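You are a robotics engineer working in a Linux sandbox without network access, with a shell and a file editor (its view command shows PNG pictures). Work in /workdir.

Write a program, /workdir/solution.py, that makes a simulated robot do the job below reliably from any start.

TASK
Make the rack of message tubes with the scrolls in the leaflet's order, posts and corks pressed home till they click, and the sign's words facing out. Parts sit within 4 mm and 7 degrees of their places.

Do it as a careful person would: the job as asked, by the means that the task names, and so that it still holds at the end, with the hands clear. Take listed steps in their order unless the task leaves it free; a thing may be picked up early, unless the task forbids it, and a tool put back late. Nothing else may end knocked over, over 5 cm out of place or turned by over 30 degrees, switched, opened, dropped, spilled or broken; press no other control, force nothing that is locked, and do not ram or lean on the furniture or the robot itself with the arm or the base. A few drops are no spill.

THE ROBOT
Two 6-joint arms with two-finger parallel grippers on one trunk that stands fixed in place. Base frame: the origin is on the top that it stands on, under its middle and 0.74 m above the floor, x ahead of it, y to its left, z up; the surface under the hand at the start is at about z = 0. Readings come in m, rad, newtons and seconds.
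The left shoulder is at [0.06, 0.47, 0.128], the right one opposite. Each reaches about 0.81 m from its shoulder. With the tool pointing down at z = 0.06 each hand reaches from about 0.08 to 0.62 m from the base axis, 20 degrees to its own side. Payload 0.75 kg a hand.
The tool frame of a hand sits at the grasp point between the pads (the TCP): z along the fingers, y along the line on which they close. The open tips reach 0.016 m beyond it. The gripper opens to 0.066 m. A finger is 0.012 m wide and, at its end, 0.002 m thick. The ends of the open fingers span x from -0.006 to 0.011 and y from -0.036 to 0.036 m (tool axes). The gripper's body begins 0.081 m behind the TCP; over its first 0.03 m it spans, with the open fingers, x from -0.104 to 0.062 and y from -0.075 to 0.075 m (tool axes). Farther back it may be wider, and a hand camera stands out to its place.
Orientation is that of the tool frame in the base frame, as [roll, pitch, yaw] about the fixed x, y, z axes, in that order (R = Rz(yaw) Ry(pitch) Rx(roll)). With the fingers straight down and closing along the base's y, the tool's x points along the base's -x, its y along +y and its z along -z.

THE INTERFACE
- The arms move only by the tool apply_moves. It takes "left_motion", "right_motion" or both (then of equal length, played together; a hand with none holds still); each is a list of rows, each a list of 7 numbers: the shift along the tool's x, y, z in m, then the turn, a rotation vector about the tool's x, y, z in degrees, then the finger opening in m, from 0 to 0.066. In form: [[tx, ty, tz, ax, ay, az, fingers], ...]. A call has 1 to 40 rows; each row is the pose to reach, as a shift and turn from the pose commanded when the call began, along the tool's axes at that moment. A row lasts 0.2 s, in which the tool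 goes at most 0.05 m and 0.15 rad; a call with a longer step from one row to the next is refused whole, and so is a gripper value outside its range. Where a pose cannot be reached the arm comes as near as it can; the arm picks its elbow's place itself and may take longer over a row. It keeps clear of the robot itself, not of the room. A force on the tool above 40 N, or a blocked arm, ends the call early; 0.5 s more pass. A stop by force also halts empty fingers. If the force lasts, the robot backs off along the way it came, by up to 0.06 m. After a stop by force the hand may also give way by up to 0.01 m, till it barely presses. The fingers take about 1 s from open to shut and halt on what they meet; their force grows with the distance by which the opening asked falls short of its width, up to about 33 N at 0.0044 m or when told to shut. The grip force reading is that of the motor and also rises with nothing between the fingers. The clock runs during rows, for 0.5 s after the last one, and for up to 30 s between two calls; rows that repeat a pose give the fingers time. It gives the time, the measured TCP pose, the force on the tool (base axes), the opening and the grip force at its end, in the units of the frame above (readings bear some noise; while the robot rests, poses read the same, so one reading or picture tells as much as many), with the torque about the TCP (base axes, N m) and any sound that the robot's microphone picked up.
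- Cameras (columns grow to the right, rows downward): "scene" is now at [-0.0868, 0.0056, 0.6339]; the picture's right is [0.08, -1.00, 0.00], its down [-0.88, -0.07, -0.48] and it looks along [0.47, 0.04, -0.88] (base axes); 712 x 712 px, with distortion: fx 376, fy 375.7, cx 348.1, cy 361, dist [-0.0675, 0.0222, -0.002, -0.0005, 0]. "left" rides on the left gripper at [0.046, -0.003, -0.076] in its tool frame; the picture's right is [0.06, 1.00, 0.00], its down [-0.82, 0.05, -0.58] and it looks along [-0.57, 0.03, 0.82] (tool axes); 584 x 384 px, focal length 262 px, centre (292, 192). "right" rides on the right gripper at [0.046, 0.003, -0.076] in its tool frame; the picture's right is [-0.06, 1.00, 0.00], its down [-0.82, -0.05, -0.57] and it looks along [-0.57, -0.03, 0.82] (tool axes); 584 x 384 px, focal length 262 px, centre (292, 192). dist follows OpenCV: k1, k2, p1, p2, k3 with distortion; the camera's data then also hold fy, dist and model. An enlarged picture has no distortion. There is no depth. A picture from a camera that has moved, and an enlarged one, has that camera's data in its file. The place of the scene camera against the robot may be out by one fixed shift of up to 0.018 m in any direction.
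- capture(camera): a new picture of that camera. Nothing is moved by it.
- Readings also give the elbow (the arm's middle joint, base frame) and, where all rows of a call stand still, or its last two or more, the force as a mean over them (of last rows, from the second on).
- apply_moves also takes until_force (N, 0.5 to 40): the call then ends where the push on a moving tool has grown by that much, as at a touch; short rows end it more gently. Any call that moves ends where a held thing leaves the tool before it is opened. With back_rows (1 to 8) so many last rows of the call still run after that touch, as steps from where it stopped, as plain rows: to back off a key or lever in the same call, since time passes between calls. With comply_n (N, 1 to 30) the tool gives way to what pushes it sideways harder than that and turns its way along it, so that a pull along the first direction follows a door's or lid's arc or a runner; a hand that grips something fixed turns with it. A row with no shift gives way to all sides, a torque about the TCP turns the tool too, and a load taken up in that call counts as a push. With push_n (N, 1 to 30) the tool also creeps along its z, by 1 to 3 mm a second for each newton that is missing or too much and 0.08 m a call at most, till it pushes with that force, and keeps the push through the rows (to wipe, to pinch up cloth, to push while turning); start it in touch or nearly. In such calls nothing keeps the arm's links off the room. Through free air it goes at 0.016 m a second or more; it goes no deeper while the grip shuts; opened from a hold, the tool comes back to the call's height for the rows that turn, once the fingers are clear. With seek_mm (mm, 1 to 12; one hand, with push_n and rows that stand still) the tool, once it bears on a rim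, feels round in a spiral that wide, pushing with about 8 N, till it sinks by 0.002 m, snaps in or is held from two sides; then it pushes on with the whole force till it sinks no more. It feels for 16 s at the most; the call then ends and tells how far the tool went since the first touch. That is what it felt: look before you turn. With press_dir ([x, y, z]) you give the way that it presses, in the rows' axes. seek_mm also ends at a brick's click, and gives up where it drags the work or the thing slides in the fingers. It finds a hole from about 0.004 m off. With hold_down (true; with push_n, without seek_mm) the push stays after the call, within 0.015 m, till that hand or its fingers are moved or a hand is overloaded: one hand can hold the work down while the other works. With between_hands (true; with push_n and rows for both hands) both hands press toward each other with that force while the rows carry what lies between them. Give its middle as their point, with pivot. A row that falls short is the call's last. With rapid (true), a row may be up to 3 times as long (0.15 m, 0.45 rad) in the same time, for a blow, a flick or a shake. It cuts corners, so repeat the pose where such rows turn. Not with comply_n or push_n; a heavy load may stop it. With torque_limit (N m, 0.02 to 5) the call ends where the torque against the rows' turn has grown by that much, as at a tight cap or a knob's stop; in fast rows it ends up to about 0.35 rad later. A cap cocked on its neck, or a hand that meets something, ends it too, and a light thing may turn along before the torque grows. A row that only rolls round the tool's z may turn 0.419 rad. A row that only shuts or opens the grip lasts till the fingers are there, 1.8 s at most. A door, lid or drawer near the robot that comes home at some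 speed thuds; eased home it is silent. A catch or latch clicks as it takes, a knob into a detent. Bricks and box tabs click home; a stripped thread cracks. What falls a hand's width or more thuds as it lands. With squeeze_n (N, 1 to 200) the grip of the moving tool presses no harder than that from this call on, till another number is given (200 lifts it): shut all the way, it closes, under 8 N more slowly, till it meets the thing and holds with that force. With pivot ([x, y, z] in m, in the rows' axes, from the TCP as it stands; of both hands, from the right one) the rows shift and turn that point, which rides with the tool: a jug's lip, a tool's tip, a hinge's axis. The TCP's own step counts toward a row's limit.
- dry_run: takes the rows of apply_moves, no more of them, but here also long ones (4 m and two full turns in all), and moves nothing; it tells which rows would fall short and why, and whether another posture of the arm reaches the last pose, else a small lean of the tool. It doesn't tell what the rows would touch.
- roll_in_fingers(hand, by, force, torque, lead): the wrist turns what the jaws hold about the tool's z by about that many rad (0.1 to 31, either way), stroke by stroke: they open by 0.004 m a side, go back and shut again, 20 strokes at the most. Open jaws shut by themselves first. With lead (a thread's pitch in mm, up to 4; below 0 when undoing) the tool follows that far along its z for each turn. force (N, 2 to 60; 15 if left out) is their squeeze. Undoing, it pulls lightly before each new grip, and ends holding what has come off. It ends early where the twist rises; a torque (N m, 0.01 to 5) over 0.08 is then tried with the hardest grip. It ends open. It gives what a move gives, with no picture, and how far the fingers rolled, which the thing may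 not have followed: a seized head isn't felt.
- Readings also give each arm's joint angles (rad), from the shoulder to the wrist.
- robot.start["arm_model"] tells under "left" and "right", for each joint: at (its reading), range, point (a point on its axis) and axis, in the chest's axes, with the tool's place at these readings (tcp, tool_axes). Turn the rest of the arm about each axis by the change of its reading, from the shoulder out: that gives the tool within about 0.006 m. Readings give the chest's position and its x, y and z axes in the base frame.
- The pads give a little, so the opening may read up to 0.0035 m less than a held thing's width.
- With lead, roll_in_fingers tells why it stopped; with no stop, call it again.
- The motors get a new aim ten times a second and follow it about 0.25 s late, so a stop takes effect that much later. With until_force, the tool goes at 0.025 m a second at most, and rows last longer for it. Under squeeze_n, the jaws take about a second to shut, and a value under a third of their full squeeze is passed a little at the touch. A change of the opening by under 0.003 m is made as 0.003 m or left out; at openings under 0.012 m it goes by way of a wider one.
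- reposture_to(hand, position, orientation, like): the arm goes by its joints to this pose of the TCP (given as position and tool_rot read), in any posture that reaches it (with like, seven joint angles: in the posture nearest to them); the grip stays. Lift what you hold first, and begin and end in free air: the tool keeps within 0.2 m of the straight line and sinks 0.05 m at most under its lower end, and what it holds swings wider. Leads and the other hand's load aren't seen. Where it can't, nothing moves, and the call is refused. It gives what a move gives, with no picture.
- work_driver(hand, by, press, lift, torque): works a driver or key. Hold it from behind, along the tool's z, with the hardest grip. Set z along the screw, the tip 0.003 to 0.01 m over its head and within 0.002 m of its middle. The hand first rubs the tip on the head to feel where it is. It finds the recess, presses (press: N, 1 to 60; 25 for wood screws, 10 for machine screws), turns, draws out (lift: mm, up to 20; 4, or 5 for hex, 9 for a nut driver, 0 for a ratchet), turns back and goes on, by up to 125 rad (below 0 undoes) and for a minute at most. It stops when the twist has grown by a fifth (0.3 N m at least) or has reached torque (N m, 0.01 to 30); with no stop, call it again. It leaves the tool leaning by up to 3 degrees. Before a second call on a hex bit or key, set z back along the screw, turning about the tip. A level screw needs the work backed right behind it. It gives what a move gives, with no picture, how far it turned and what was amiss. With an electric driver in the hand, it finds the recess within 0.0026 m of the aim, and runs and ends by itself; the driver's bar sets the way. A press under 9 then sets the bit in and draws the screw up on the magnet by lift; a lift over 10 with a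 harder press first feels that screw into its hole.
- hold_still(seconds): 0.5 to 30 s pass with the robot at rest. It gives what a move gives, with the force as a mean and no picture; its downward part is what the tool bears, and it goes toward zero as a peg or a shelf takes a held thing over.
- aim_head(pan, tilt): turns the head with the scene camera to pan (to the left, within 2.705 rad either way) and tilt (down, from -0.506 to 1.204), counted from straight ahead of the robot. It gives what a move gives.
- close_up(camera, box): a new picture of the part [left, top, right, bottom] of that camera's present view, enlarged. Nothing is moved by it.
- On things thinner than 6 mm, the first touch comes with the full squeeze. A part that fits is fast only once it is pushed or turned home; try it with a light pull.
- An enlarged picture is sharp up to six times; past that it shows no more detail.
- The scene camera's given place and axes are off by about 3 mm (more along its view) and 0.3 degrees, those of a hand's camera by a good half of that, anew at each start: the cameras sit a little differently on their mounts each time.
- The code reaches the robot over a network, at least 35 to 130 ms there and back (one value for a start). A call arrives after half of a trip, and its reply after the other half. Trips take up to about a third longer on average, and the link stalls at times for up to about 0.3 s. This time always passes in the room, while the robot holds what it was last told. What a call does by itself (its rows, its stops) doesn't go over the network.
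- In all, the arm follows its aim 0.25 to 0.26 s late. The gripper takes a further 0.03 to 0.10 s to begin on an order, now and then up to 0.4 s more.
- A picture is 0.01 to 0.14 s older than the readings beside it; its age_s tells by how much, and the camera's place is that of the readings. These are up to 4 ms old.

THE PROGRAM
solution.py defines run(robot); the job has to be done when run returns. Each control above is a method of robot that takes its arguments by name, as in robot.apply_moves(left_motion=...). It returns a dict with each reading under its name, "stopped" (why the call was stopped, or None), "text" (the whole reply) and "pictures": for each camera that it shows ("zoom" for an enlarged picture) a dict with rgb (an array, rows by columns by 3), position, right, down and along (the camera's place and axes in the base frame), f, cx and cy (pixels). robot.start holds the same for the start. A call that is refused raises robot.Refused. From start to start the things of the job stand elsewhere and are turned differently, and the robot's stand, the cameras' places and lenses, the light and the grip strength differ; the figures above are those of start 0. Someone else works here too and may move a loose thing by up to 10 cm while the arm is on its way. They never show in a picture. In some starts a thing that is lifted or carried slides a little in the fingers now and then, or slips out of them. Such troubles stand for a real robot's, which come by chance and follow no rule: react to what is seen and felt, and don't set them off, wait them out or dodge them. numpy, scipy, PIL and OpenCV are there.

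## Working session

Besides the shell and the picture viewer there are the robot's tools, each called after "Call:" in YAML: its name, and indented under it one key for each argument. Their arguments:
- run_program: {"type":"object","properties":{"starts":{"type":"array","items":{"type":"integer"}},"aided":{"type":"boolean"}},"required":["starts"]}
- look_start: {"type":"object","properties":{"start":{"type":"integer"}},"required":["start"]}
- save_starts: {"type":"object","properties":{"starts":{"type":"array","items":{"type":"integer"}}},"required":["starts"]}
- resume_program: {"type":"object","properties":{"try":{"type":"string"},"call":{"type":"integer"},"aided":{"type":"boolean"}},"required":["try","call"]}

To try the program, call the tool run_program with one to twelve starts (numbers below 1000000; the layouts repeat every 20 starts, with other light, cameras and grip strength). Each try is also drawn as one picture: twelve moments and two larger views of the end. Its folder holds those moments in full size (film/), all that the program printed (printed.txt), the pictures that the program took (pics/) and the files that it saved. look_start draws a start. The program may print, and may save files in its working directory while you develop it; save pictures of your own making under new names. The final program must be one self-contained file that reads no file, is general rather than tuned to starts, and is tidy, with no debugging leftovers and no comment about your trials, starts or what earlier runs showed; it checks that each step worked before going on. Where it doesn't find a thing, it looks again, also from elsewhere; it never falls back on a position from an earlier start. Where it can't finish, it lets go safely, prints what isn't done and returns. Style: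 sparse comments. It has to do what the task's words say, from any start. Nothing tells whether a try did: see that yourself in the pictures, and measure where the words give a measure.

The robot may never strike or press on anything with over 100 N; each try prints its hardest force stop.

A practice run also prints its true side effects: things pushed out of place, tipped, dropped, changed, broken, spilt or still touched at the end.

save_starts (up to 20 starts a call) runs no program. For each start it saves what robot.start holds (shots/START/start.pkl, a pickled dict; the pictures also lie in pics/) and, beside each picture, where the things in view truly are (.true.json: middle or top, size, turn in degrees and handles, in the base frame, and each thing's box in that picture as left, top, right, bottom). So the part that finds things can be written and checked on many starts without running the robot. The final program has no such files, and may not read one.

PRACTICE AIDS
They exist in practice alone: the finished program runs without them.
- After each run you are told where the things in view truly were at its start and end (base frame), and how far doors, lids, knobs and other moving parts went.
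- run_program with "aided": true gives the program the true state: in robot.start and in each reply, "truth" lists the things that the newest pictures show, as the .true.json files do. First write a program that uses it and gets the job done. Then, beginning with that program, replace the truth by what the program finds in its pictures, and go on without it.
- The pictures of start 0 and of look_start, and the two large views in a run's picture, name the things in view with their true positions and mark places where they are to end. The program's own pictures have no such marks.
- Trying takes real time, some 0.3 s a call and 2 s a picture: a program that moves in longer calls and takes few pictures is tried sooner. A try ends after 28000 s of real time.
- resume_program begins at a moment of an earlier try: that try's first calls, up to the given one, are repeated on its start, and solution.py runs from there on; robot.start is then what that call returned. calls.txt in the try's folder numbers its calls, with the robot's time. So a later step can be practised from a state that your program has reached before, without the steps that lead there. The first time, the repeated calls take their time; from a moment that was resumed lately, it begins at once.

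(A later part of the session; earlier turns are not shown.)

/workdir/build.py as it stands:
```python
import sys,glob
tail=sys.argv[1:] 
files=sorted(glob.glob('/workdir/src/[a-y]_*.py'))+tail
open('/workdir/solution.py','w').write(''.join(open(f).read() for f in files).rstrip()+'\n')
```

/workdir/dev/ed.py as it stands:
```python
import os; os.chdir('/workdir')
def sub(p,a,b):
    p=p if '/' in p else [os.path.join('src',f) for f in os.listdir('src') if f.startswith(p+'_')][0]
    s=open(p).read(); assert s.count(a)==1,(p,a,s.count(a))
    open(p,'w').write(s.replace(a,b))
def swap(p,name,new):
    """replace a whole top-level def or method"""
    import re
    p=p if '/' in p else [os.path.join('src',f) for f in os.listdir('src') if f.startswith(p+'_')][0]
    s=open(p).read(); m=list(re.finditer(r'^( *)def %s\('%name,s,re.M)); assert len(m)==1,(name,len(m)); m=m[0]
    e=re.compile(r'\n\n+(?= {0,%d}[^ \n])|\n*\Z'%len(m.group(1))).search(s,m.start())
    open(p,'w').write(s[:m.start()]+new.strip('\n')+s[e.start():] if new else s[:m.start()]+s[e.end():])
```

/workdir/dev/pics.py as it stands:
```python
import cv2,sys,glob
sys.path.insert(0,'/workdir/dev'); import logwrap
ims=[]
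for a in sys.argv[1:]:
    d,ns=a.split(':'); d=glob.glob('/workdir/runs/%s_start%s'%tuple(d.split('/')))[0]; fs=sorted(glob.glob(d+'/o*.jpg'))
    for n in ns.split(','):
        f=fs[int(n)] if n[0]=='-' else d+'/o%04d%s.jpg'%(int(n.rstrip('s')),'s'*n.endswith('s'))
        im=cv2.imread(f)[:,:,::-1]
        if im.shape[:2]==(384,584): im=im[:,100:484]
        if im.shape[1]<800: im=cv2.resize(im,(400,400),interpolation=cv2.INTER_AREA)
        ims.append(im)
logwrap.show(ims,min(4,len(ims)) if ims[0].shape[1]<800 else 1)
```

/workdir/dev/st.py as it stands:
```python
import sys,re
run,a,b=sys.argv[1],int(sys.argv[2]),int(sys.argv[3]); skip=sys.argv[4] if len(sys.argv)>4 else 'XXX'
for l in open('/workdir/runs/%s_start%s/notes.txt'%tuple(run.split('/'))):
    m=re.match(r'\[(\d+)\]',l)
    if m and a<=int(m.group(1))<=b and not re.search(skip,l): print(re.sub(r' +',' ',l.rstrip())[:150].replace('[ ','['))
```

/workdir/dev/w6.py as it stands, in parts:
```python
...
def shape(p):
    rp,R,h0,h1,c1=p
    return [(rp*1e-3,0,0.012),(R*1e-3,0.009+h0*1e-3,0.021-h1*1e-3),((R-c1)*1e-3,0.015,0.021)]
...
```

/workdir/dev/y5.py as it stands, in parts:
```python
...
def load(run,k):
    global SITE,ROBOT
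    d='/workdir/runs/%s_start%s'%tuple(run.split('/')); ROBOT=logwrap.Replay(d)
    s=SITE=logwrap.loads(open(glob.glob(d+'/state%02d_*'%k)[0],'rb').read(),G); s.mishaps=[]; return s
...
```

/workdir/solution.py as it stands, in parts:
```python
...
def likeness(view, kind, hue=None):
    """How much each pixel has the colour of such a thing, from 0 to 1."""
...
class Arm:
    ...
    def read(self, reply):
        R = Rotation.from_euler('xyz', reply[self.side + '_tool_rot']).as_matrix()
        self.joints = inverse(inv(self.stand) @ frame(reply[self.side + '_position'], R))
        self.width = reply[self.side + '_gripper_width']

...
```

```bash
cd /workdir; cat src/c_view.py | sed -n 1,218p; cat src/d_find.py
```

```text
# ---------------------------------------------------------------- pictures

# The step in red, green and blue from the mat to what lies beside or on it.
OFF_MAT = np.array([-1, 0.5, 0.5])


def stated_pose(picture):
    u, _, v = np.linalg.svd(np.c_[picture['right'], picture['down'], picture['along']])
    return frame(picture['position'], u @ v)


def stitch(pictures, f):
    """Joins enlarged pictures of one camera into one."""
    centres = np.array([[p['cx'], p['cy']] for p in pictures])
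    sizes = np.array([p['rgb'].shape[1::-1] for p in pictures])
    scales = np.array([[f / p['f']] for p in pictures])
    lo, hi = (-centres * scales).min(0), ((sizes - centres) * scales).max(0)
    total = 0
    for p, centre, size, k in zip(pictures, centres, sizes, scales[:, 0]):
        ramps = [np.minimum(np.arange(n), np.arange(n)[::-1]) for n in size[::-1]]
        w = np.minimum.outer(*ramps).astype('f4')[..., None]
        M = np.c_[np.eye(2) * k, -lo - 0.5 - k * (centre - 0.5)]
        total = total + cv2.warpAffine(np.dstack([p['rgb'] * w, w]), M, tuple((hi - lo).astype(int)))
    rgb = (total[..., :3] / (total[..., 3:] + 1e-3) + 0.5).astype('u1')
    return dict(pictures[0], f=f, cx=-lo[0], cy=-lo[1], rgb=rgb)


def summit(score, weight):
    """Sub-sample offset from the middle, and height, of the best peak of each row."""
    inner = score[:, 1:-1]
    peaks = (inner >= score[:, :-2]) & (inner >= score[:, 2:])
    i = np.argmax(inner * peaks * weight[1:-1], 1) + 1
    a, b, c = (score[np.arange(len(score)), i + k] for k in (-1, 0, 1))
    shift = np.clip(0.5 * (a - c) / np.minimum(a - 2 * b + c, -1e-9), -0.5, 0.5)
    return i + shift - score.shape[1] // 2, b * (b >= a) * (b >= c)


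class View:
    def __init__(self, picture, pose):
        self.pose, self.f, self.rgb = pose, picture['f'], picture['rgb']
        self.centre = np.array([picture['cx'], picture['cy']]) - 0.5
        self.size = np.array(self.rgb.shape[1::-1])
        self.image = cv2.GaussianBlur(self.rgb.astype('f4'), (0, 0), 0.7)
        log = np.log(self.image + 8)
        self.grey = log.mean(2)
        self.warmth = log[..., 0] - log[..., 2]
        self.green = log[..., 1] - (log[..., 0] + log[..., 2]) / 2
        self.teal = np.clip((log[..., 1:].mean(2) - log[..., 0] - 0.15) / 0.2, 0, 1)
        self.free = cv2.erode((self.rgb.max(2) > 0).astype('f4'), np.ones((3, 3)))
        self.tones, self.likeness = None, {}

    @property
    def eye(self):
        return self.pose[:3, 3]

    def project(self, points, pose=None):
        pose = self.pose if pose is None else pose
        d = (points - pose[:3, 3]) @ pose[:3, :3]
        return d[..., :2] / np.maximum(d[..., 2:], 1e-3) * self.f + self.centre

    def rays(self, uv):
        return np.concatenate([(uv - self.centre) / self.f, np.ones(uv.shape[:-1] + (1,))], -1) @ self.pose[:3, :3].T

    def on_level(self, uv, z):
        d = self.rays(uv)
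        return self.eye + d * ((z - self.eye[2]) / np.minimum(d[..., 2:], -1e-3))

    def sample(self, image, uv):
        flat = np.clip(uv.reshape(-1, 2), -10, 1e4).astype('f4')
        padded = np.pad(flat, ((0, 1024 - len(flat) % 1024), (0, 0))).reshape(-1, 1024, 2)
        out = cv2.remap(image, padded, None, cv2.INTER_LINEAR, borderMode=cv2.BORDER_CONSTANT)
        return out.reshape((-1,) + image.shape[2:])[:len(flat)].reshape(uv.shape[:-1] + image.shape[2:])

    def blot(self, mask, points):
        """Clears the outline of the points in the mask."""
        points = points[(points - self.eye) @ self.pose[:3, 2] > 0.01]
        if len(points) > 2:
            cv2.fillConvexPoly(mask, cv2.convexHull(self.project(points).astype('i4')), 0)

    def unmasked(self):
        view = copy.copy(self)
        view.free = np.pad(np.ones_like(self.free)[1:-1, 1:-1], 1)
        return view

    def sees(self, points):
        return self.sample(self.free, self.project(points)) > 0.9

    def across(self, edges):
        """Each edge's pixel, its tangent and normal there, and the pixels to a millimetre along it."""
        uv = self.project(edges[:, :3])
        t = self.project(edges[:, :3] + edges[:, 3:] * 1e-3) - uv
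        return uv, unit(t), unit(t)[:, ::-1] * [1, -1], norm(t, axis=1)

    def profiles(self, edges, reach, colour=None):
        """The steps in colour along a line across each edge; also the lines' offsets, middles and normals."""
        uv, t, n, _ = self.across(edges)
        step = max(1, reach / 20)
        s = np.arange(-int(reach / step) - 2, int(reach / step) + 3) * step
        line = uv[:, None] + s[:, None] * n[:, None]
        p = sum(self.sample(self.image, line + k * t[:, None]) for k in (-1.5, 0, 1.5)) / 3
        d = (p[:, 2:] - p[:, :-2]) / (p.mean((1, 2), keepdims=True) + 10)
        if colour is None:
            grey = d.mean(2, keepdims=True)
            score = np.hypot(1.4 * grey[..., 0], 2.5 * norm(d - grey, axis=2))
        else:
            score = d @ colour
        free = self.sample(self.free, line) > 0.9
        return score * (free[:, 2:] & free[:, :-2]), s[1:-1], uv, n

    def find_edges(self, edges, reach, colour=None):
        """The strength, pixel and normal of the best step in colour near each edge."""
        score, s, uv, n = self.profiles(edges, reach, colour)
        shift, strength = summit(score, np.exp(-0.5 * (s / reach) ** 2))
        return strength, uv + n * (shift * (s[1] - s[0]))[:, None], n

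    def find_grid(self, reach):
        """Points of the mat's lines, their pixels, and normals scaled to millimetres."""
        uv, t, n, along = self.across(GRID)
        wide = abs(((self.project(GRID[:, :3] + GRID[:, [4, 3, 5]] * 1e-3) - uv) * n).sum(1))
        clean = cv2.erode(self.teal * self.free, np.ones((5, 5)))
        keep = (self.sample(clean, uv) > 0.9) & (wide > 0.55) & (wide < 8)
        P, uv, t, n, along, wide = (a[keep] for a in (GRID[:, :3], uv, t, n, along, wide))
        s = np.arange(-15, 16) * 0.4
        line = uv[:, None] + s[:, None] * (n * wide[:, None])[:, None]
        p = sum(self.sample(self.grey, line + k * (t * along[:, None])[:, None]) for k in np.linspace(-3, 3, 5)) / 5
        p = (p[:, 2:] + p[:, 1:-1] + p[:, :-2]) / 3
        ridge = p[:, 4:-4] - np.maximum(p[:, 8:], p[:, :-8]) / 2 - (p[:, 8:] + p[:, :-8]) / 4
        shift, height = summit(ridge, np.exp(-0.5 * (s[5:-5] / reach) ** 2))
        ok = height > 0.004
        return P[ok], (uv + n * (shift * 0.4 * wide)[:, None])[ok], (n / wide[:, None])[ok]

    def shows_mat(self, points, things):
        Q = self.eye + (points - self.eye) * (MAT_TOP - self.eye[2]) / (points[:, 2:] - self.eye[2])
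        return (abs(Q[:, :2]) < MAT_HALF).all(1) & ~hidden_by(things, self.eye, Q, 0)

    def mat_border(self, things):
        """The edges of the mat's visible part, all with the mat on the same hand."""
        edges = [rectangle(0, 0, *MAT_HALF, MAT_TOP, 0.006)]
        edges += [placed(t.pose, rectangle(0, 0, *t.solids[0][0], z, 0.004))
                  for t in things if t.kind not in ROUND for z in (0, t.length)]
        edges = np.vstack(edges)
        aside = unit(np.cross(edges[:, 3:], self.eye - edges[:, :3])) * 0.0005
        a, b = (self.shows_mat(edges[:, :3] + k * aside, things) for k in (1, -1))
        edges[a, 3:] *= -1
        return edges[a != b]

    def match_mat(self, covariance, things):
        """Moves the camera till the mat's colour lies where it should (cross-entropy search)."""
        uv = lattice(np.arange(4, self.size[0], 10), np.arange(4, self.size[1], 10))
        uv = uv[self.free[uv[:, 1], uv[:, 0]] > 0.5]
        label, rays = self.teal[uv[:, 1], uv[:, 0]] * 2 - 1, self.rays(uv)
        random = np.random.default_rng(0)
        mean, spread, prior = np.zeros(6), covariance, inv(covariance)

        def cells(xy):
            return xy[..., ::-1] / 0.004 + [300, 200]

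        for _ in range(7):
            eye = self.eye + mean[:3]
            expected = np.zeros((400, 600), 'f4')
            patches = [(lattice([-1, 1], [-1, 1]) * MAT_HALF, 2)]
            for P in (carry(t.pose, t.corners()) for t in things):
                patches.append(((eye + (P - eye) * (MAT_TOP - eye[2]) / np.minimum(P[:, 2:] - eye[2], -0.02))[:, :2], 0))
            for xy, value in patches:
                cv2.fillConvexPoly(expected, cv2.convexHull((cells(xy) * 8).astype('i4')), value, 8, 3)
            X = random.multivariate_normal(mean, spread, 300)
            X[0] = mean
            D, p = rays @ np.swapaxes(rot(X[:, 3:]), 1, 2), self.eye + X[:, :3]
            Q = p[:, None, :2] + D[..., :2] * ((MAT_TOP - p[:, 2:]) / np.minimum(D[..., 2], -1e-3))[..., None]
            agree = (self.sample(cv2.GaussianBlur(expected, (0, 0), 1), cells(Q)) * label).sum(1)
            best = X[np.argsort(0.5 * ((X @ prior) * X).sum(1) - agree / 4)[:25]]
            mean, spread = best.mean(0), 1.5 * np.cov(best.T) + 0.08 * spread
        self.pose = nudged(self.pose, mean)

    def miscount(self, things):
        """The shift by whole lines of the grid that lays the mat's border best on the picture."""
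        edges = self.mat_border(things)
        shifts = lattice([0, -1, 1], [0, -1, 1], [0]) * GRID_PITCH
        agree = np.array([(self.find_edges(edges - np.r_[shift, 0, 0, 0], 2, OFF_MAT)[0] > 0.06).sum() for shift in shifts])
        return shifts[np.argmax(agree) if agree.max() > 1.15 * agree[0] + 8 else 0]

    def locate(self, covariance, things, border_reaches=()):
        """Finds the camera's pose from the mat; gives the fit's information, or None if it is poor."""
        start, prior = self.pose, inv(covariance)
        x = np.zeros(6)

        def misfit(x):
            return ((self.project(P, nudged(start, x)) - q) * n).sum(1)

        for reach in border_reaches:
            edges = self.mat_border(things)
            strength, q, n = self.find_edges(edges, reach, OFF_MAT)
            P, q, n = (a[strength > 0.06] for a in (edges[:, :3], q, n))
            x, _ = solve(misfit, prior, reach / 2, x)
            self.pose = nudged(start, x)
        for reach in (2.5, 1.5, 1, 1):
            P, q, n = self.find_grid(reach)
            x, info = solve(misfit, prior, reach / 2, x)
            self.pose = nudged(start, x)
        if len(P) > 80 and np.mean(abs(misfit(x)) < 0.5) > 0.84:
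            shift = self.miscount(things)
            if border_reaches or not shift.any():
                self.pose = frame(shift) @ self.pose
                return info
        self.pose = start
        return None


def mat_grid():
    xs, ys = (np.arange(1 - n, n) * GRID_PITCH for n in np.round(MAT_HALF / GRID_PITCH))
    along_y = lattice(xs, ys[:-1] + GRID_PITCH / 2, [MAT_TOP], [0], [1], [0])
    along_x = lattice(xs[:-1] + GRID_PITCH / 2, ys, [MAT_TOP], [1], [0], [0])
    return np.vstack([along_y, along_x])


GRID = mat_grid()


# ---------------------------------------------------------------- finding things

WHITE = ('tube', 'post')
PLATE_STAND, HOLE_FLOOR, LEAFLET_LEAN = 0.008, 0.003, 0.535
LEAST_SCORE, TRUSTED_SCORE, SURE_SCORE = 0.5, 0.92, 1.05
# Glass shows weaker edges and colour than the other parts.
GLASS_SHARE = 0.78


def ramp(value, low, high):
    return np.clip((value - low) / (high - low), 0, 1)


def tones(view):
    """The picture's colours with the camera's cast taken out: the mat is near (-0.7, 0.3), the table (0.3, 0)."""
    if view.tones is None:
        c, g = (cv2.GaussianBlur(a, (0, 0), 1.2) for a in (view.warmth, view.green))
        lit = (view.free > 0.5) & (view.grey > np.log(45)) & (view.image.max(2) < 248)
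        mat = lit & (view.teal > 0.9)
        cold, teal = (np.median(a[mat]) if mat.sum() > 500 else usual for a, usual in ((c, -0.75), (g, 0.3)))
        wood = lit & (c > cold + 0.85)
        warm = np.median(c[wood]) if wood.sum() > 3000 else cold + 1.12
        view.tones = np.dstack([(c - warm) / (warm - cold) + 0.3, g - teal + 0.3]).astype('f4')
    return view.tones


def likeness(view, kind, hue=None):
    """How much each pixel has the colour of such a thing, from 0 to 1."""
    c, g = np.moveaxis(tones(view), 2, 0)
    glare = 0.14 * ramp(view.image[..., 0], 225, 252) + 0.04 * ramp(view.image[..., 1], 235, 252)
    if kind == 'tube':
        like = ramp(c, -0.58, -0.48) * ramp(c + glare, 0.25, 0.17) * ramp(g, 0.3, 0.22) * ramp(view.grey, 3.9, 4.3)
    elif kind == 'post':
        like = ramp(c, -0.3, -0.2) * ramp(c + glare, 0.23, 0.16) * ramp(view.grey, 4.2, 4.7)
    elif kind == 'cork':
        like = ramp(c, 0.33, 0.43) * ramp(g, 0.16, 0.08) * ramp(g, -0.25, -0.15)
    elif kind == 'sign':
        like = ramp(g, -0.15, -0.3) * ramp(c, -0.1, 0.05)
    elif kind == 'scroll':
        like = ramp(np.hypot(c - hue[0], g - hue[1]), 0.3, 0.15)
    else:
        like = ramp(c, 0.0, 0.2) * ramp(g, -0.3, -0.15)
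    return (like * view.free).astype('f4')


def resting(kind):
    """The ways in which a thing can rest, as turns and the height of its middle over the floor."""
    thing = Thing(kind, np.eye(4))
    half = thing.length / 2
    if kind in ROUND:
        ways = [(np.eye(3), half)] + [(turn(0, np.pi), half)] * (kind == 'cork')
        return ways + [(turn(2, a * DEG) @ turn(1, np.pi / 2), thing.radius) for a in range(0, 360, 15)]
    yaws = [turn(2, a * DEG) for a in range(-90, 90, 6)]
    return [(R, half + stand) for R in yaws for stand in ((PLATE_STAND, 0) if kind == 'plate' else (0,))]


def probes(view, thing, R, middles):
    """Pixels on and just beside a thing for each place of its middle."""
    if thing.kind not in ROUND:
        (hx, hy), h = thing.solids[0][0], thing.length / 2
        on = lattice([-0.8 * hx, 0.8 * hx], np.linspace(-0.92, 0.92, 7) * hy, [h] if hx > 0.01 else [0, 0.7 * h])
        off = np.vstack([lattice([hx + 0.005], np.linspace(-0.9, 0.9, 5) * hy, [h + 0.003]),
                         lattice([-hx - 0.005], np.linspace(-0.9, 0.9, 5) * hy, [-h - 0.005]),
                         lattice([-0.5 * hx, 0.5 * hx], [-hy - 0.009, hy + 0.009], [0])])
        return (view.project(middles[:, None] + P @ R.T) for P in (on, off))
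    rays = unit(middles - view.eye)[:, None]
    axis = R[:, 2]
    side = unit(np.cross(rays, axis + 1e-4))
    ahead = np.cross(side, rays)
    low, high = {'post': (-0.025, 0.015), 'cork': (-0.002, 0.0105)}.get(thing.kind, np.array([-0.5, 0.5]) * thing.length)
    spine = middles[:, None] + np.linspace(low, high, 6 if thing.kind != 'cork' else 2)[:, None] * axis
    cap = thing.radius * abs(rays @ axis)[..., None] * ahead
    ends = np.concatenate([spine[:, :1] - 0.6 * cap, spine[:, -1:] + 0.6 * cap], 1)
    on = [spine + k * thing.radius * side for k in (-0.65, 0, 0.65)] + [ends]
    off = [spine + k * (thing.radius + 0.004) * side for k in (-1, 1)]
    beyond = middles[:, None] + np.array([[-0.5], [0.5]]) * thing.length * axis + np.array([[-1], [1]]) * (cap + 0.004 * ahead)
    off += [beyond + k * thing.radius * side for k in (-0.4, 0.4)]
    return (view.project(np.concatenate(P, 1)) for P in (on, off))


def colour_score(views, thing, R, middles):
    """How much more of the thing's colour lies within its outline than around it."""
    total, weight = 0, 1e-6
    for view in views:
        like, clear = view.likeness[thing.kind, thing.hue]
        on, off = probes(view, thing, R, middles)
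        seen = view.sample(clear, on).mean(1)
        inside = view.sample(like, on).mean(1) / (seen + 1e-6)
        around = view.sample(like, off).mean(1) / np.maximum(view.sample(clear, off).mean(1), 0.5)
        w = seen ** 2 * (1 if view is views[0] else np.clip(0.2 / norm(middles - view.eye, axis=1), 0, 0.8) ** 2)
        total, weight = total + w * (inside - 0.7 * around), weight + w
    return total / np.maximum(weight, 0.3)


def map_likeness(view, kind, hue, known):
    """Keeps the likeness with the view, leaving out the known things that are of such a colour."""
    clear = view.free.copy()
    for thing in known:
        if thing.kind in ('leaflet', kind) or (thing.kind in WHITE) == (kind in WHITE):
            view.blot(clear, carry(thing.pose, thing.corners()))
    view.likeness[kind, hue] = likeness(view, kind, hue) * clear, clear


def guesses(views, kind, hue, area, count):
    """Groups of rival poses of rest, within the area (two corners), whose outline holds the thing's colour."""
    thing, view = Thing(kind, np.eye(4), hue), views[0]
    like = view.likeness[kind, hue][0]
    xy = lattice(*(np.arange(lo, hi, 0.003 if kind in ROUND else 0.004) for lo, hi in zip(*area)))
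    outside = (abs(xy) - MAT_HALF).max(1)
    size = int(2.2 * min(thing.radius, 0.007) * view.f / norm(np.r_[xy.mean(0), 0] - view.eye)) + 1
    near = cv2.blur(like, (size, size))
    found = []
    for R, height in resting(kind):
        middles = np.c_[xy, floor_at(xy) + height]
        upright = abs(R[2, 2]) > 0.5
        if kind in ROUND and upright:
            middles = middles[(outside < 0) | (outside > 0.6 * thing.radius)]
        spot = [0, 0, 0.012 - height] if kind == 'tube' and upright else R @ [0.8 * thing.radius * (kind == 'plate'), 0, 0]
        middles = middles[view.sample(near, view.project(middles + spot)) > 0.3]
        if len(middles):
            middles = middles[np.argsort(-colour_score(views[:1], thing, R, middles))[:count * (60 if upright else 12)]]
            found += [(score, R, m) for score, m in zip(colour_score(views, thing, R, middles), middles) if score > 0.2]
    if not found:
        return
    _, turns, middles = (np.array(a) for a in zip(*sorted(found, key=lambda f: -f[0])))
    axes = turns[:, :, 2 if kind in ROUND else 1]
    sight = unit(middles - view.eye)
    left = np.ones(len(middles), bool)
    while left.any():
        lead = left.argmax()
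        apart = np.cross(middles - middles[lead], sight[lead])
        lengthwise = unit(np.cross(axes[lead], sight[lead]))
        sideways = norm(apart - np.outer(apart @ lengthwise, lengthwise), axis=1)
        group = left & (sideways < 0.014) & (norm(apart, axis=1) < max(0.018, 0.45 * thing.length))
        left &= ~group
        poses = []
        while group.any() and len(poses) < {'cork': 7, 'tube': 4, 'post': 3, 'scroll': 3}.get(kind, 1):
            i = group.argmax()
            group &= (abs(axes @ axes[i]) < 0.85) | (norm((middles - middles[i]) * [1, 1, 4], axis=1) > 0.025)
            poses.append(frame(middles[i], turns[i]) @ frame([0, 0, -thing.length / 2]))
        flip = {'base': frame(R=turn(2, np.pi)), 'post': FLIPS['post'], 'cork': FLIPS['cork']}.get(kind)
        poses += [pose @ flip for pose in poses if flip is not None]
        yield [Thing(kind, pose, hue) for pose in poses]


def in_block(kind, hue, known):
    """Such things as they would stand in the holes of their block."""
    return [Thing(kind, block.pose @ frame([x, y, HOLE_FLOOR]), hue)
            for block in known if block.kind == kind + ' block' for x, y, _ in HOLES[block.kind]]


def visible_edges(view, thing, others):
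    edges = thing.contour(view.eye)
    world = placed(thing.pose, edges)
    keep = view.sees(world[:, :3]) & (world[:, 2] > floor_at(world) - 0.002)
    near = [t for t in others if t is not thing and (t.kind, thing.kind) != ('tube', 'scroll')
            and norm(np.cross(t.middle - view.eye, unit(thing.middle - view.eye))) < 0.2]
    return edges[keep & ~hidden_by(near, view.eye, world[:, :3])], len(edges)


def search_edges(thing, views, others, prior, reach):
    """The nudge that lays most of the thing's edges on steps in colour (cross-entropy search)."""
    tables = []
    for view in views:
        edges = placed(thing.pose, visible_edges(view, thing, others)[0])
        score, s, uv, n = view.profiles(edges, reach * view.f / norm(thing.middle - view.eye))
        slope = ((view.project(edges[:, None, :3] + 1e-4 * np.eye(3)) - uv[:, None]) * n[:, None]).sum(2) / 1e-4
        J = np.c_[slope, np.cross(edges[:, :3] - thing.middle, slope)] / (s[1] - s[0])
        tables.append((view, (score / (score + 0.12)).astype('f4'), J))
    random = np.random.default_rng(0)
    mean = np.zeros(6)
    spread = inv(prior + weights([0.6 * reach] * 3, [0.6 * reach / norm(thing.corners().std(0))] * 3))
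    for _ in range(5):
        X = random.multivariate_normal(mean, spread, 500)
        X[0] = mean
        gain = -0.5 * ((X @ prior) * X).sum(1)
        for view, score, J in tables:
            if len(J):
                where = np.dstack(np.broadcast_arrays(X @ J.T + score.shape[1] // 2, np.arange(len(J))))
                gain += 0.7 * view.sample(score, where).sum(1)
        best = X[np.argsort(-gain)[:12]]
        mean, spread = best[0], np.cov(best.T) + 0.05 * spread
    return mean


def fit(thing, views, others, prior, reach):
    """Moves the thing by up to the reach, till its edges lie on those in the pictures."""
    centre = frame([0, 0, thing.length / 2])
    start = thing.pose @ centre
    if thing.kind in ROUND:
        prior = prior + 1e6 * np.outer(*[np.r_[0, 0, 0, thing.pose[:3, 2]]] * 2)
    x = search_edges(thing, views, others, prior, reach)
    thing.pose = nudged(start, x) @ inv(centre)

    def misfit(x):
        pose = nudged(start, x)
        return np.concatenate([((v.project(carry(pose, P)) - q) * n).sum(1) for v, P, q, n in found])

    for reach in (0.0012, 0.0007):
        found = []
        for view in views:
            edges, _ = visible_edges(view, thing, others)
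            pixels = max(1.5, reach * view.f / norm(thing.middle - view.eye))
            strength, q, n = view.find_edges(placed(thing.pose, edges), pixels)
            ok = strength > 0.04
            found.append((view, edges[ok, :3] - centre[:3, 3], q[ok], n[ok] / pixels * ramp(strength[ok, None], -0.1, 0.2)))
        x, _ = solve(misfit, prior * 3, 0.45, x, 3)
        thing.pose = nudged(start, x) @ inv(centre)


def support(thing, views, others):
    """The share of the thing's edges that the pictures bear out."""
    total = count = 0
    for view in views:
        edges, whole = visible_edges(view, thing, others)
        edges = placed(thing.pose, edges)
        near = max(0.8, 0.0004 * view.f / norm(thing.middle - view.eye))
        strength, q, n = view.find_edges(edges, 2.5 * near)
        miss = ((view.project(edges[:, :3]) - q) * n).sum(1)
        total += (ramp(strength, 0.03, 0.15) * np.exp(-0.5 * (miss / near) ** 2)).sum()
        count += len(edges) + 0.1 * (whole - len(edges))
    return total / max(count, 1)


def enough(thing, level):
    return level * (GLASS_SHARE if thing.kind == 'tube' else 1)


def refit(thing, views, others, prior, reach):
    fit(thing, views, others, prior, reach)
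    return support(thing, views, others)


def refit_ends(thing, views, others, prior, reach):
    """Like refit, but turns a part end for end once all its pictures so far speak for that."""
    if thing.kind not in UNLIKE_ENDS or thing.kind == 'post' and thing.standing and not thing.bearer:
        return refit(thing, views, others, prior, reach)
    rival = Thing(thing.kind, thing.pose @ FLIPS[thing.kind])
    own, other = (refit(t, views, [t for t in others if t is not thing], prior, reach) for t in (thing, rival))
    thing.surety = min(thing.surety, 0.1) + own - other
    if thing.surety < 0:
        thing.pose, thing.surety = rival.pose, -thing.surety
    return max(own, other)


def prior_about(thing, pivot, shifts, turns):
    """How freely the thing may shift along, and turn about, the axes of the pivot frame."""
    A = np.kron(np.eye(2), pivot[:3, :3].T)
    A[:3, 3:] = pivot[:3, :3].T @ np.cross(np.eye(3), pivot[:3, 3] - thing.middle).T
    return A.T @ weights(shifts, turns) @ A


def rest_prior(thing):
    """How freely a thing that rests on the table or the mat may differ from a guess."""
    to_rim = abs((abs(thing.middle[:2]) - MAT_HALF).max())
    lying = thing.kind in ROUND and abs(thing.pose[2, 2]) < 0.9
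    if lying and to_rim < thing.length / 2 + 0.012:
        return weights([0.01, 0.01, 0.005], [0.2] * 3)
    rise = 0.004 if thing.kind == 'plate' else 0.0007
    return weights([0.01, 0.01, rise], [0.005, 0.005, 0.3])


def witnesses(thing, views):
    """The first view, and the two others that show the thing best."""
    corners = carry(thing.pose, thing.corners())
    worth = [view.sees(corners).mean() ** 3 / norm(thing.middle - view.eye) for view in views[1:]]
    return views[:1] + [views[1 + i] for i in np.argsort(worth)[::-1][:2] if worth[i] > 1]


def appraise(thing, views, known):
    """Fits a guess and tells how well it is borne out in edges and colour."""
    views = witnesses(thing, views)
    reach = 0.008 if thing.kind in ROUND else 0.014
    fit(thing, views[:1], known, rest_prior(thing), reach)
    if len(views) > 1:
        fit(thing, views, known, rest_prior(thing), 0.005)
    thing.colour = colour_score(views, thing, thing.pose[:3, :3], thing.middle[None])[0]
    thing.edge = support(thing, views, known)
    steep = abs(thing.pose[2, 2])
    unlikely = 0.2 * (steep > 0.9 and abs(lowest(thing) - floor_at(thing.middle)) > 0.006) + 0.06 * (0.1 < steep < 0.9)
    unlikely += 0.04 * (thing.kind == 'cork' and not thing.standing)
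    return thing.edge + 0.5 * thing.colour - unlikely * (thing.kind in ROUND)


def overlap(view, a, b):
    """The share of the smaller outline that two things have in common."""
    hulls = [cv2.convexHull(view.project(carry(t.pose, t.corners())).astype('f4')) for t in (a, b)]
    return cv2.intersectConvexConvex(*hulls)[0] / min(cv2.contourArea(h) for h in hulls)


def clash(view, a, b):
    sunk = distances(b.footprints(), carry(a.pose, a.corners())).min() < -0.003
    if b.kind not in ROUND and a.kind in ROUND:
        return sunk and not a.standing or a.kind == 'cork' and overlap(view, a, b) > 0.8
    return sunk or overlap(view, a, b) > (0.75 if a.kind == b.kind else 0.9)


def find(views, kind, count, area, known, hue=None):
    """The best borne out things of a kind beside the known ones, so many at the most."""
    for view in views:
        map_likeness(view, kind, hue, known)
    housed = [t for t in in_block(kind, hue, known) if (area[0] < t.at()[:2]).all() and (t.at()[:2] < area[1]).all()
              and colour_score(views, t, t.pose[:3, :3], t.middle[None])[0] > 0.15]
    found, spare = [], 2 + bool(housed)
    for group in itertools.chain([housed], guesses(views, kind, hue, area, count)):
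        group = [t for t in group if not any(overlap(views[0], t, other) > 0.8 for other in found)]
        for thing in group:
            thing.score = appraise(thing, views, known)
        good = [t for t in group if t.score > LEAST_SCORE and not any(clash(views[0], t, other) for other in known)]
        ranked, found = sorted(found + good, key=lambda t: -t.score), []
        for thing in ranked:
            if not any(clash(views[0], thing, other) for other in found):
                found.append(thing)
        spare -= bool(group) and (len(found) >= count or not good)
        if spare < 0 or len(found) >= count and found[count - 1].score > SURE_SCORE:
            break
    return found[:count]


def find_leaflet(view):
    """The leaflet leans back behind the mat, and is the only thing there that is full of print."""
    (_, half), _, height = SOLIDS['leaflet'][0]
    ys, zs = np.arange(-0.7, 0.7, 0.002), np.arange(0.4 * height, height, 0.002)
    sheet = carry(frame([MAT_HALF[0] + 0.03, 0, 0], turn(1, LEAFLET_LEAN)), lattice([0], ys, zs))
    grey = view.sample(view.grey, view.project(sheet)).reshape(len(ys), len(zs))
    ink = ramp(cv2.morphologyEx(grey, cv2.MORPH_BLACKHAT, np.ones((7, 7))), 0.1, 0.3).mean(1)
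    y = ys[np.convolve(ramp(ink, 0.02, 0.08), np.hanning(int(half / 0.001) + 20) ** 0.2, 'same').argmax()]
    tries = [Thing('leaflet', frame([MAT_HALF[0] + dx, y + dy, 0], turn(1, LEAFLET_LEAN)))
             for dx, dy in lattice([0.025, 0.05], [-0.03, -0.01, 0.01])]
    scores = [refit(t, [view], [], weights([0.02, 0.02, 0.002], [0.003, 0.02, 0.03]), 0.02) for t in tries]
    return [tries[np.argmax(scores)]] if max(scores) > 0.3 else []
```

```bash
cd /workdir; export OMP_NUM_THREADS=1 OPENBLAS_NUM_THREADS=1; cp solution.py dev/sol027.py; python3 - <<'E'
exec(open('/workdir/dev/ed.py').read())
sub('c',"self.tones, self.likeness = None, {}","self.tones = self.likeness = None")
sub('d',"like, clear = view.likeness[thing.kind, thing.hue]","like, clear = view.likeness")
sub('d',"view.likeness[kind, hue] = likeness","view.likeness = likeness")
sub('d',"like = view.likeness[kind, hue][0]","like = view.likeness[0]")
E
grep -n "\.likeness" src/*.py dev/devtail.py | cut -c1-120; python3 build.py dev/devtail.py; python3 dev/z4.py; python3 dev/st.py 027/50 606 760 'fit (tube|cork|scroll|post|plate)' | cut -c1-200; python3 dev/pics.py 027/50:642s,647s,670s,706s
```

```text
src/c_view.py:50:        self.tones = self.likeness = None
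src/d_find.py:85:        like, clear = view.likeness
src/d_find.py:101:    view.likeness = likeness(view, kind, hue) * clear, clear
src/d_find.py:107:    like = view.likeness[0]
import 99
orient [64, 89] 213 213 2.5 s
survey [68, 181] 309 309 20.0 s
(719, 1798, 3) {'rgb': (3, dtype('uint8')), 'image': (14, dtype('float32')), 'grey': (4, dtype('float32')), 'warmth': (4, dtype('float32')), 'green': (4, dtype('float32')), 'teal': (4, dtype('float32')), 'free': (4, dtype('float32')), 'tones': (9, dtype('float32'))}
plan [68, 79] 309 309 0.5 s
plan [68, 79] 309 309 1.1 s
[606] sink 1 [-1. 0.4 -1.4 -4.9 5.5 10.3] push -4.0 snap
[607] grip 0 4
[612] fit sign r4 [-0. -1.8 -0.2 -3.5 11. 4.4] 0.633
[612] fit sign r12 [-0.2 -0.4 0.5 -19.9 13.6 -0.9] 0.741
[612] fit base r5 [-0.3 -0.1 0.4 0.4 -0.1 0.6] 0.568
[612] ENTER sign right tilt 15
[613] peck [0.1 -0.1 -2.3 -3.6 -3.2 -3.9] push -1.7
[614] peck [1.4 -0.2 0.3 2.7 -1.3 0.8] push 0.4
[615] peck [0.1 0.4 1.4 5.4 -4.4 -1.9] push 2.3
[616] sink 1 [-0.4 0.9 2. 7.4 -5.4 -0.9] push 4.2 snap
[617] peck [1.6 0.8 2.1 4.6 -1.4 -0.3] push 0.2
[619] sink 2 [1.7 2.2 3. 9.4 -6.4 -2.1] push 4.6 snap
[620] peck [1.5 -0.3 2. 5.6 -1.5 -2.9] push 2.2
[621] sink 1 [0.6 -1.7 2.9 7.6 -1.5 0.1] push 4.6 snap
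[622] peck [0.3 1.5 2.3 5.7 -1.4 5.2] push 0.9
[624] sink 2 [-0.1 1.8 0.3 5.5 -3.4 2.6] push 3.5 snap
[624] ENTERED 1
[627] sink 2 [0.2 0.6 6.8 -3.9 4. -0.9] push 4.1 snap
[630] sink 2 [0.1 0.2 6.3 1.9 -3. -0.8] push 5.2 snap
[634] sink 3 [-0. 1.1 5.5 -1.2 -1. -4.3] push 5.7 snap
[636] grip 12.5 12
[637] LETGO sign [13.2 3.4 1. ]
[639] grip 12.5 12
[642] fit base r5 [2.3 2.4 -0.1 0.6 0.8 -1.4] 0.569
[642] INSPECT sign 1 24.3
[642] RECOVER
[647] fit base r5 [-0.3 0. 0.3 0.6 1.8 0. ] 0.665
[647] INSPECT sign 1 23.8
[647] PLAN sign cost 6.68 left from [-12.1 1.1 41.1] up 1.0 pitch 0 goal cpu 0.0
[650] fit sign r7 [4.2 2.5 -0.1 0.1 4.1 -12.7] 0.619
[653] sink 1 [-0.1 1.9 -0.7 1.4 0.2 4. ] push 3.0 snap
[654] grip 0 4
[657] sink 2 [0. 0.3 6.9 -1.8 3.2 5. ] push 5.5 snap
[659] sink 1 [0.3 -1.1 6.2 -3.1 -0.9 -1. ] push 4.9 snap
[662] sink 2 [0.4 0.3 6.9 -2.1 -2. -3.9] push 6.9 snap
[664] grip 12.5 12.9
[665] LETGO sign [15.4 3.5 0.1]
[667] grip 12.5 12.9
[670] fit base r5 [2.4 -1.4 0.1 -0. 0.8 4.4] 0.571
[670] INSPECT sign 1 35
[670] RECOVER
[672] grip 20.9 21.1
[676] fit base r5 [-0.1 -0.1 0.3 0.9 1.7 0.5] 0.664
[676] INSPECT sign 1 34.5
[676] PLAN sign cost 6.32 left from [-9.8 -0.6 43.8] up 1.0 pitch 0 goal cpu 0.0
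[679] fit sign r7 [3.9 -0.6 0. 0.3 3.3 -7.6] 0.54
[683] sink 2 [-0. 0.1 -0.8 -3.1 0.6 1.6] push 1.9 snap
[684] grip 0 4
[687] sink 2 [0.2 0.1 7.2 -2. 0.1 0. ] push 6.1 snap
[689] sink 1 [0.5 -0.8 6.8 -4.1 -1.8 2. ] push 5.8 snap
[692] sink 2 [0.1 0.3 6.9 -0. -0.1 -4. ] push 5.8 snap
[694] grip 12.5 12.9
[695] LETGO sign [14.1 -0.5 0.1]
[697] grip 12.5 12.9
[700] fit base r5 [0.8 -0.9 0.2 0.3 -1.1 0.9] 0.588
[700] INSPECT sign 1 11
[700] RECOVER
[702] grip 20.9 21.1
[706] fit base r5 [0.1 -0. -0.1 0.2 -2.2 0.2] 0.701
[706] INSPECT sign 1 11
[706] PLAN sign cost 29.6 left from [-8.9 -1.5 37.4] up 1.0 pitch 0 goal cpu 0.0
[709] fit sign r7 [4.8 -3.1 -0.1 0.3 0.7 -7. ] 0.553
[709] SETBACK no room for the left hand with the sign
[709] RECOVER
[711] grip 20.9 21.1
[748] fit base r5 [0.1 -0. 0.1 0.7 -7.4 0.6] 0.768
[748] fit sign r5 [0.3 3.4 -0.1 1. 0.6 -49.9] 0.483
[748] SURVEY
[748] PLAN none sign
[748] PLAN none sign
[748] PLAN none sign
[748] PLAN none sign
[748] SETBACK the sign can't be gripped as it is needed
[748] RECOVER
```

View /workdir/v/a.png

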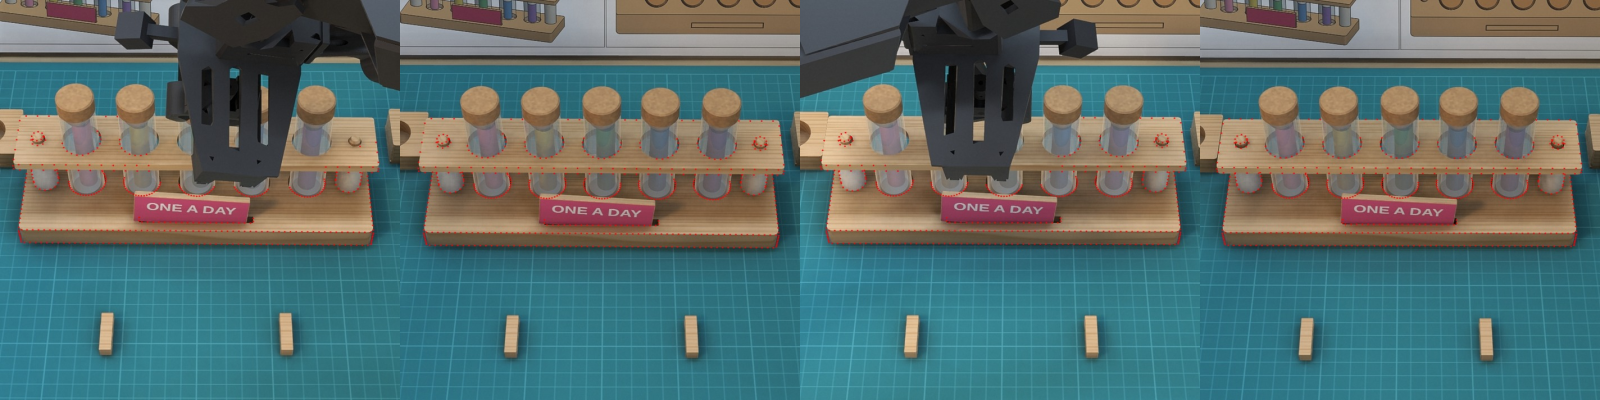

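```bash
cd /workdir; python3 - <<'E'
import cv2,numpy as np
d='runs/027_start50/'
a=cv2.imread(d+'o0612.jpg')[10:280,230:370]; b=cv2.imread(d+'o0612s.jpg')[280:440,200:500]; c=cv2.imread(d+'o0650.jpg')[0:270,220:360]
r=lambda i:cv2.resize(i,(int(i.shape[1]*540/i.shape[0]),540),interpolation=cv2.INTER_CUBIC)
cv2.imwrite('v/a.png',np.hstack([r(a),r(b),r(c)]))
E
python3 - <<'E'
import glob,re
for d in sorted(glob.glob('/workdir/runs/02[1-7]_start*')):
    try: L=open(d+'/notes.txt').read().splitlines()
    except: continue
    i=[k for k,l in enumerate(L) if 'STEP' in l and 'sign' in l]
    if not i or 'runs/025' in d or 'runs/026' in d: continue
    L=L[i[0]:]; f=[l.split('sign')[1] for l in L if 'fit sign r4' in l or 'fit sign r12' in l][:2]
    print(d[-11:],*[re.sub(' +',' ',x) for x in f],'pecks',sum(' peck ' in l for l in L)-2*sum('ENTER ' in l for l in L))
E
```

```text
021_start12  r4 [-0.3 -1.5 0.1 -0.2 9.3 2.8] 0.583   r12 [ 0.6 -0.6 -4.1 -34.5 6.2 -5.2] 0.756  pecks 2
022_start13  r4 [-0.3 -0.1 -0.2 -2.9 1.4 5.5] 0.636   r12 [ -0.1 -0.5 0.5 -102.1 2.2 -15. ] 0.647  pecks 1
022_start16  r4 [-0.1 1. -0.4 0.1 -3.1 2.3] 0.75   r12 [ 0.6 0.1 -3.7 -7.8 -0.9 -0.8] 0.776  pecks 2
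023_start21 pecks 0
023_start29 pecks 0
023_start34  r4 [-0.6 0.6 -0.3 -3.6 1.4 -0.6] 0.684   r12 [ 0.1 0. -0.6 -13.3 1.4 -2. ] 0.686  pecks 2
023_start37 pecks 0
023_start38 pecks 0
024_start40  r4 [-0.4 -1.9 -0. -6.6 8.2 9.5] 0.614   r12 [ -0.3 -0.2 1.6 -14.7 13. 0.1] 0.679  pecks 2
024_start41  r4 [-0.3 -0. -0.2 -6.5 -0.6 0.3] 0.816   r12 [ -0. -0. 0.3 -10.2 0.2 -1.5] 0.807  pecks 11
024_start42  r4 [ 0.4 -0.2 -0.1 -4.4 -0.6 9.6] 0.746   r12 [-0.3 -0.1 2.1 -0.7 -0.2 1. ] 0.764  pecks 1
024_start43  r4 [ 0.6 -0.8 0.5 -5.1 2.8 5.6] 0.726   r12 [ -0.1 -0. 0.6 -13.1 2.1 -1.5] 0.73  pecks 1
024_start44  r4 [ 0. -0.7 0.1 -6.4 -2.5 -3.2] 0.77   r12 [ 0. -0. -0.1 -7.4 -1.5 -1.4] 0.766  pecks 2
024_start45  r4 [-0.4 0.7 -0.5 -5.9 0.2 5.8] 0.724   r12 [-0. 0. 0. -7.4 2.4 -0.8] 0.711  pecks 2
024_start46  r4 [-0.1 -1.6 0.3 -4.8 2.2 0.3] 0.804   r12 [ -0.1 -0.1 0.8 -10.1 0.9 -1.3] 0.804  pecks 2
024_start47  r4 [-0.4 0. 0.1 -6.1 6.2 6.7] 0.736   r12 [-0.1 -0. 0.5 -8.4 3.5 -0.8] 0.745  pecks 1
027_start49  r4 [ 0. -1.5 -0.6 -4.6 7.4 5.2] 0.734   r12 [ -0.1 -0.3 0.3 -20.9 7.9 -3.2] 0.757  pecks 5
027_start50  r4 [-0. -1.8 -0.2 -3.5 11. 4.4] 0.633   r12 [ -0.2 -0.4 0.5 -19.9 13.6 -0.9] 0.741  pecks 4
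027_start53  r4 [0.5 1.2 0.1 6.1 1. 2.6] 0.572   r12 [ 0.9 0.6 -5.5 -17.4 -10.5 -0.7] 0.658  pecks 1
027_start54  r4 [ 0.8 -0.4 0.1 0.5 -3.2 -8.8] 0.717   r12 [ 0.1 -0. -0.6 0.7 -2. -0.8] 0.715  pecks 1
027_start55  r4 [ 0.5 -0.2 0. -3.2 -4.7 3.1] 0.655   r12 [ 0.5 0. -2.9 -4.3 -5.6 1.1] 0.695  pecks 1
027_start58  r4 [-0.2 -0.4 -0.2 1.1 5.6 -6.3] 0.65   r12 [ 0.1 -0.2 -0.4 2.4 1.5 0.3] 0.662  pecks 1
027_start59  r4 [-1.1 0.2 -0. -4. 0.8 -2. ] 0.717   r12 [-0.1 -0. 0.3 -8.1 0.5 -1.2] 0.715  pecks 2
```

View /workdir/v/a.png

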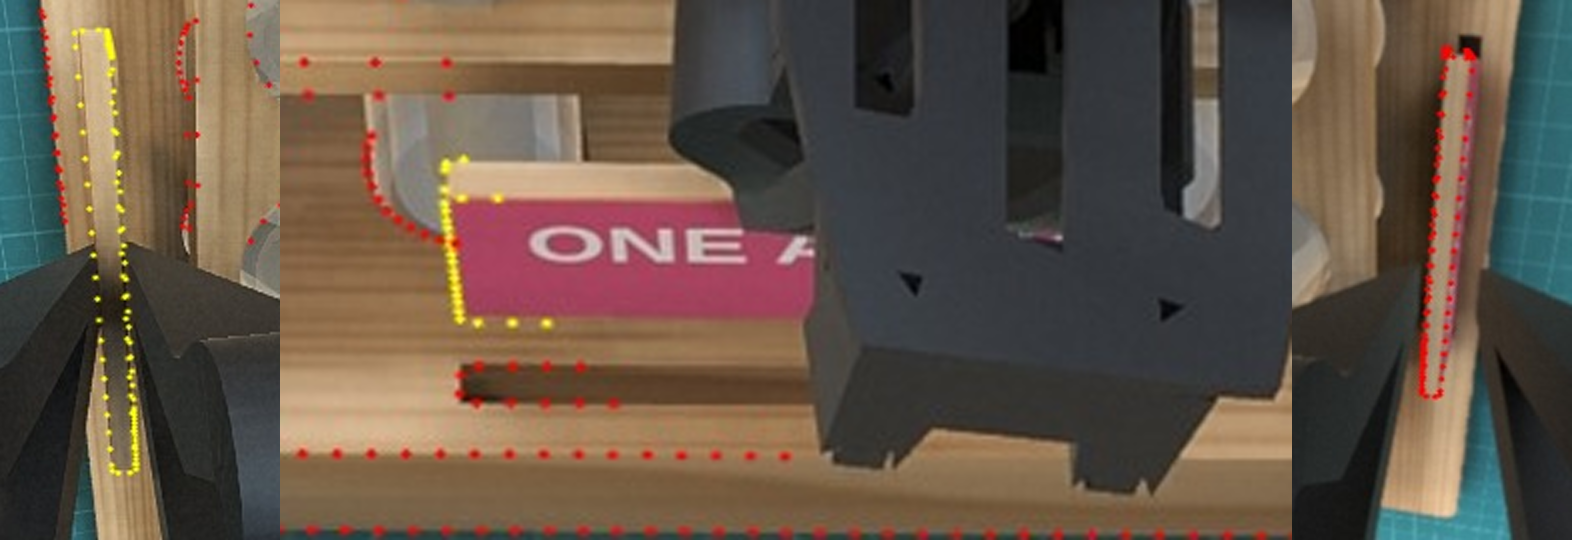

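```bash
cd /workdir; for s in 53 55; do awk '/STEP.*sign/{f=1} f' runs/027_start$s/notes.txt | cut -c1-90; done; python3 - <<'E'
import cv2,numpy as np,re,pickle
ims=[]
for s in (53,55):
    d='runs/027_start%d/'%s
    n=int(re.findall(r'\[(\d+)\] +fit sign r4',open(d+'notes.txt').read())[0])
    L=pickle.load(open(d+'log.pkl','rb')); print([x for x in L[n][2]['truth'] if 'sign' in x['name']])
    a=cv2.imread(d+'o%04d.jpg'%n)[10:280,230:370]; b=cv2.imread(d+'o%04ds.jpg'%n)[260:440,200:500]
    r=lambda i:cv2.resize(i,(int(i.shape[1]*360/i.shape[0]),360),interpolation=cv2.INTER_CUBIC)
    ims+=[r(a),r(b)]
cv2.imwrite('v/a.png',np.hstack(ims))
E
```

```text
[613] STEP 20 sign 0
[613] PLAN sign cost 2.32 right from [ -95.1 -239.9   24.9] up 1.0 pitch 0 goal cpu 0.0
[616]   fit sign r7 [ 0.1  0.3 -0.1 -0.2 -0.1 -3.4] 0.937 
[619]   sink 1 [-1.4 -1.5 -1.2 -5.3  6.4 -0.4] push 1.7 snap
[620]   grip 0 4.2
[625]   fit sign r4 [0.5 1.2 0.1 6.1 1.  2.6] 0.572 
[625]   fit sign r12 [  0.9   0.6  -5.5 -17.4 -10.5  -0.7] 0.658 
[625]   fit base r5 [ 0.   0.1 -0.1  0.6 -0.2 -0.3] 0.576 
[625] ENTER sign right tilt 9
[626]   peck [ 1.6 -1.6 -1.1 -2.  -0.6 -1.8] push -0.2
[627]   peck [-0.2  0.2  0.4 -2.1  1.2 -2.8] push -1.1
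[628]   peck [ 2.1 -0.5  0.2  2.9 -1.1 -2.9] push 0.1
[629]   sink 1 [ 0.9 -0.4 -0.7  0.9 -0.1 -3. ] push 0.5 snap
[629] ENTERED 1
[633]   sink 3 [-0.4  0.2  4.2 -1.4  7.3  1.4] push 7.2 snap
[636]   sink 2 [ 0.2 -0.4  6.4  2.1 -0.1  0.9] push 6.8 snap
[640]   sink 3 [-0.3  0.5  2.5 -7.8  4.4 -1.8] push 4.2 snap
[642]   grip 12.5 12
[643] LETGO sign [12.4 -1.  -0.1]
[645]   grip 12.5 12
[648]   fit base r5 [-0.6 -1.5  0.2  0.8  0.9  2.3] 0.611 
[648] INSPECT sign 1 0.191
[648] RECOVER
[765] STEP 20 sign 0
[765] PLAN sign cost 2.8 right from [ -95.  -239.8   24.9] up 1.0 pitch 0 goal cpu 0.0
[768]   fit sign r7 [-0.3 -0.4 -0.1 -0.1  0.3 -7.1] 0.732 
[771]   sink 1 [-0.6 -0.3 -0.2 -5.2 -0.8 -7. ] push 0.1 snap
[772]   grip 0 4.1
[777]   fit sign r4 [ 0.5 -0.2  0.  -3.2 -4.7  3.1] 0.655 
[777]   fit sign r12 [ 0.5  0.  -2.9 -4.3 -5.6  1.1] 0.695 
[777]   fit base r5 [ 0.4 -0.   0.   0.2  1.  -0.3] 0.529 
[777] ENTER sign right tilt 9
[778]   peck [ 1.8 -0.9 -0.5 -3.  -2.6 -1. ] push -1.2
[779]   peck [-0.1  0.1 -1.8 -0.6 -4.5 -2.4] push -0.3
[780]   peck [ 1.7 -0.5  0.2  2.6 -7.1 -2.6] push 1.6
[781]   sink 1 [ 0.7 -1.4 -1.9 -5.4 -4.  -1.1] push -0.3 snap
[781] ENTERED 1
[785]   sink 3 [ 1.  -0.1  5.9 -9.   2.4 -2. ] push 4.7 snap
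[788]   sink 2 [-0.3 -0.3  5.6  0.1  0.8  1.6] push 5.6 snap
[792]   sink 3 [ 0.3  0.   4.  -5.4  1.4 -4.9] push 4.3 snap
[794]   grip 12.5 12.1
[795] LETGO sign [12.5  0.1  1.9]
[797]   grip 12.5 12.1
[800]   fit base r5 [-0.1 -2.   0.2 -0.2  1.4 -1.4] 0.578 
[800] INSPECT sign 1 0.482
[800] RECOVER
[{'name': 'rack sign', 'centre': [0.353, -0.037, 0.06], 'size': [0.08, 0.005, 0.03], 'yaw': -91.0, 'tilt': 10, 'foot_top_z': [0.044, 0.075]}]
[{'name': 'rack sign', 'centre': [0.355, -0.03, 0.06], 'size': [0.08, 0.005, 0.03], 'yaw': -90.0, 'tilt': 10, 'foot_top_z': [0.044, 0.075]}]
```

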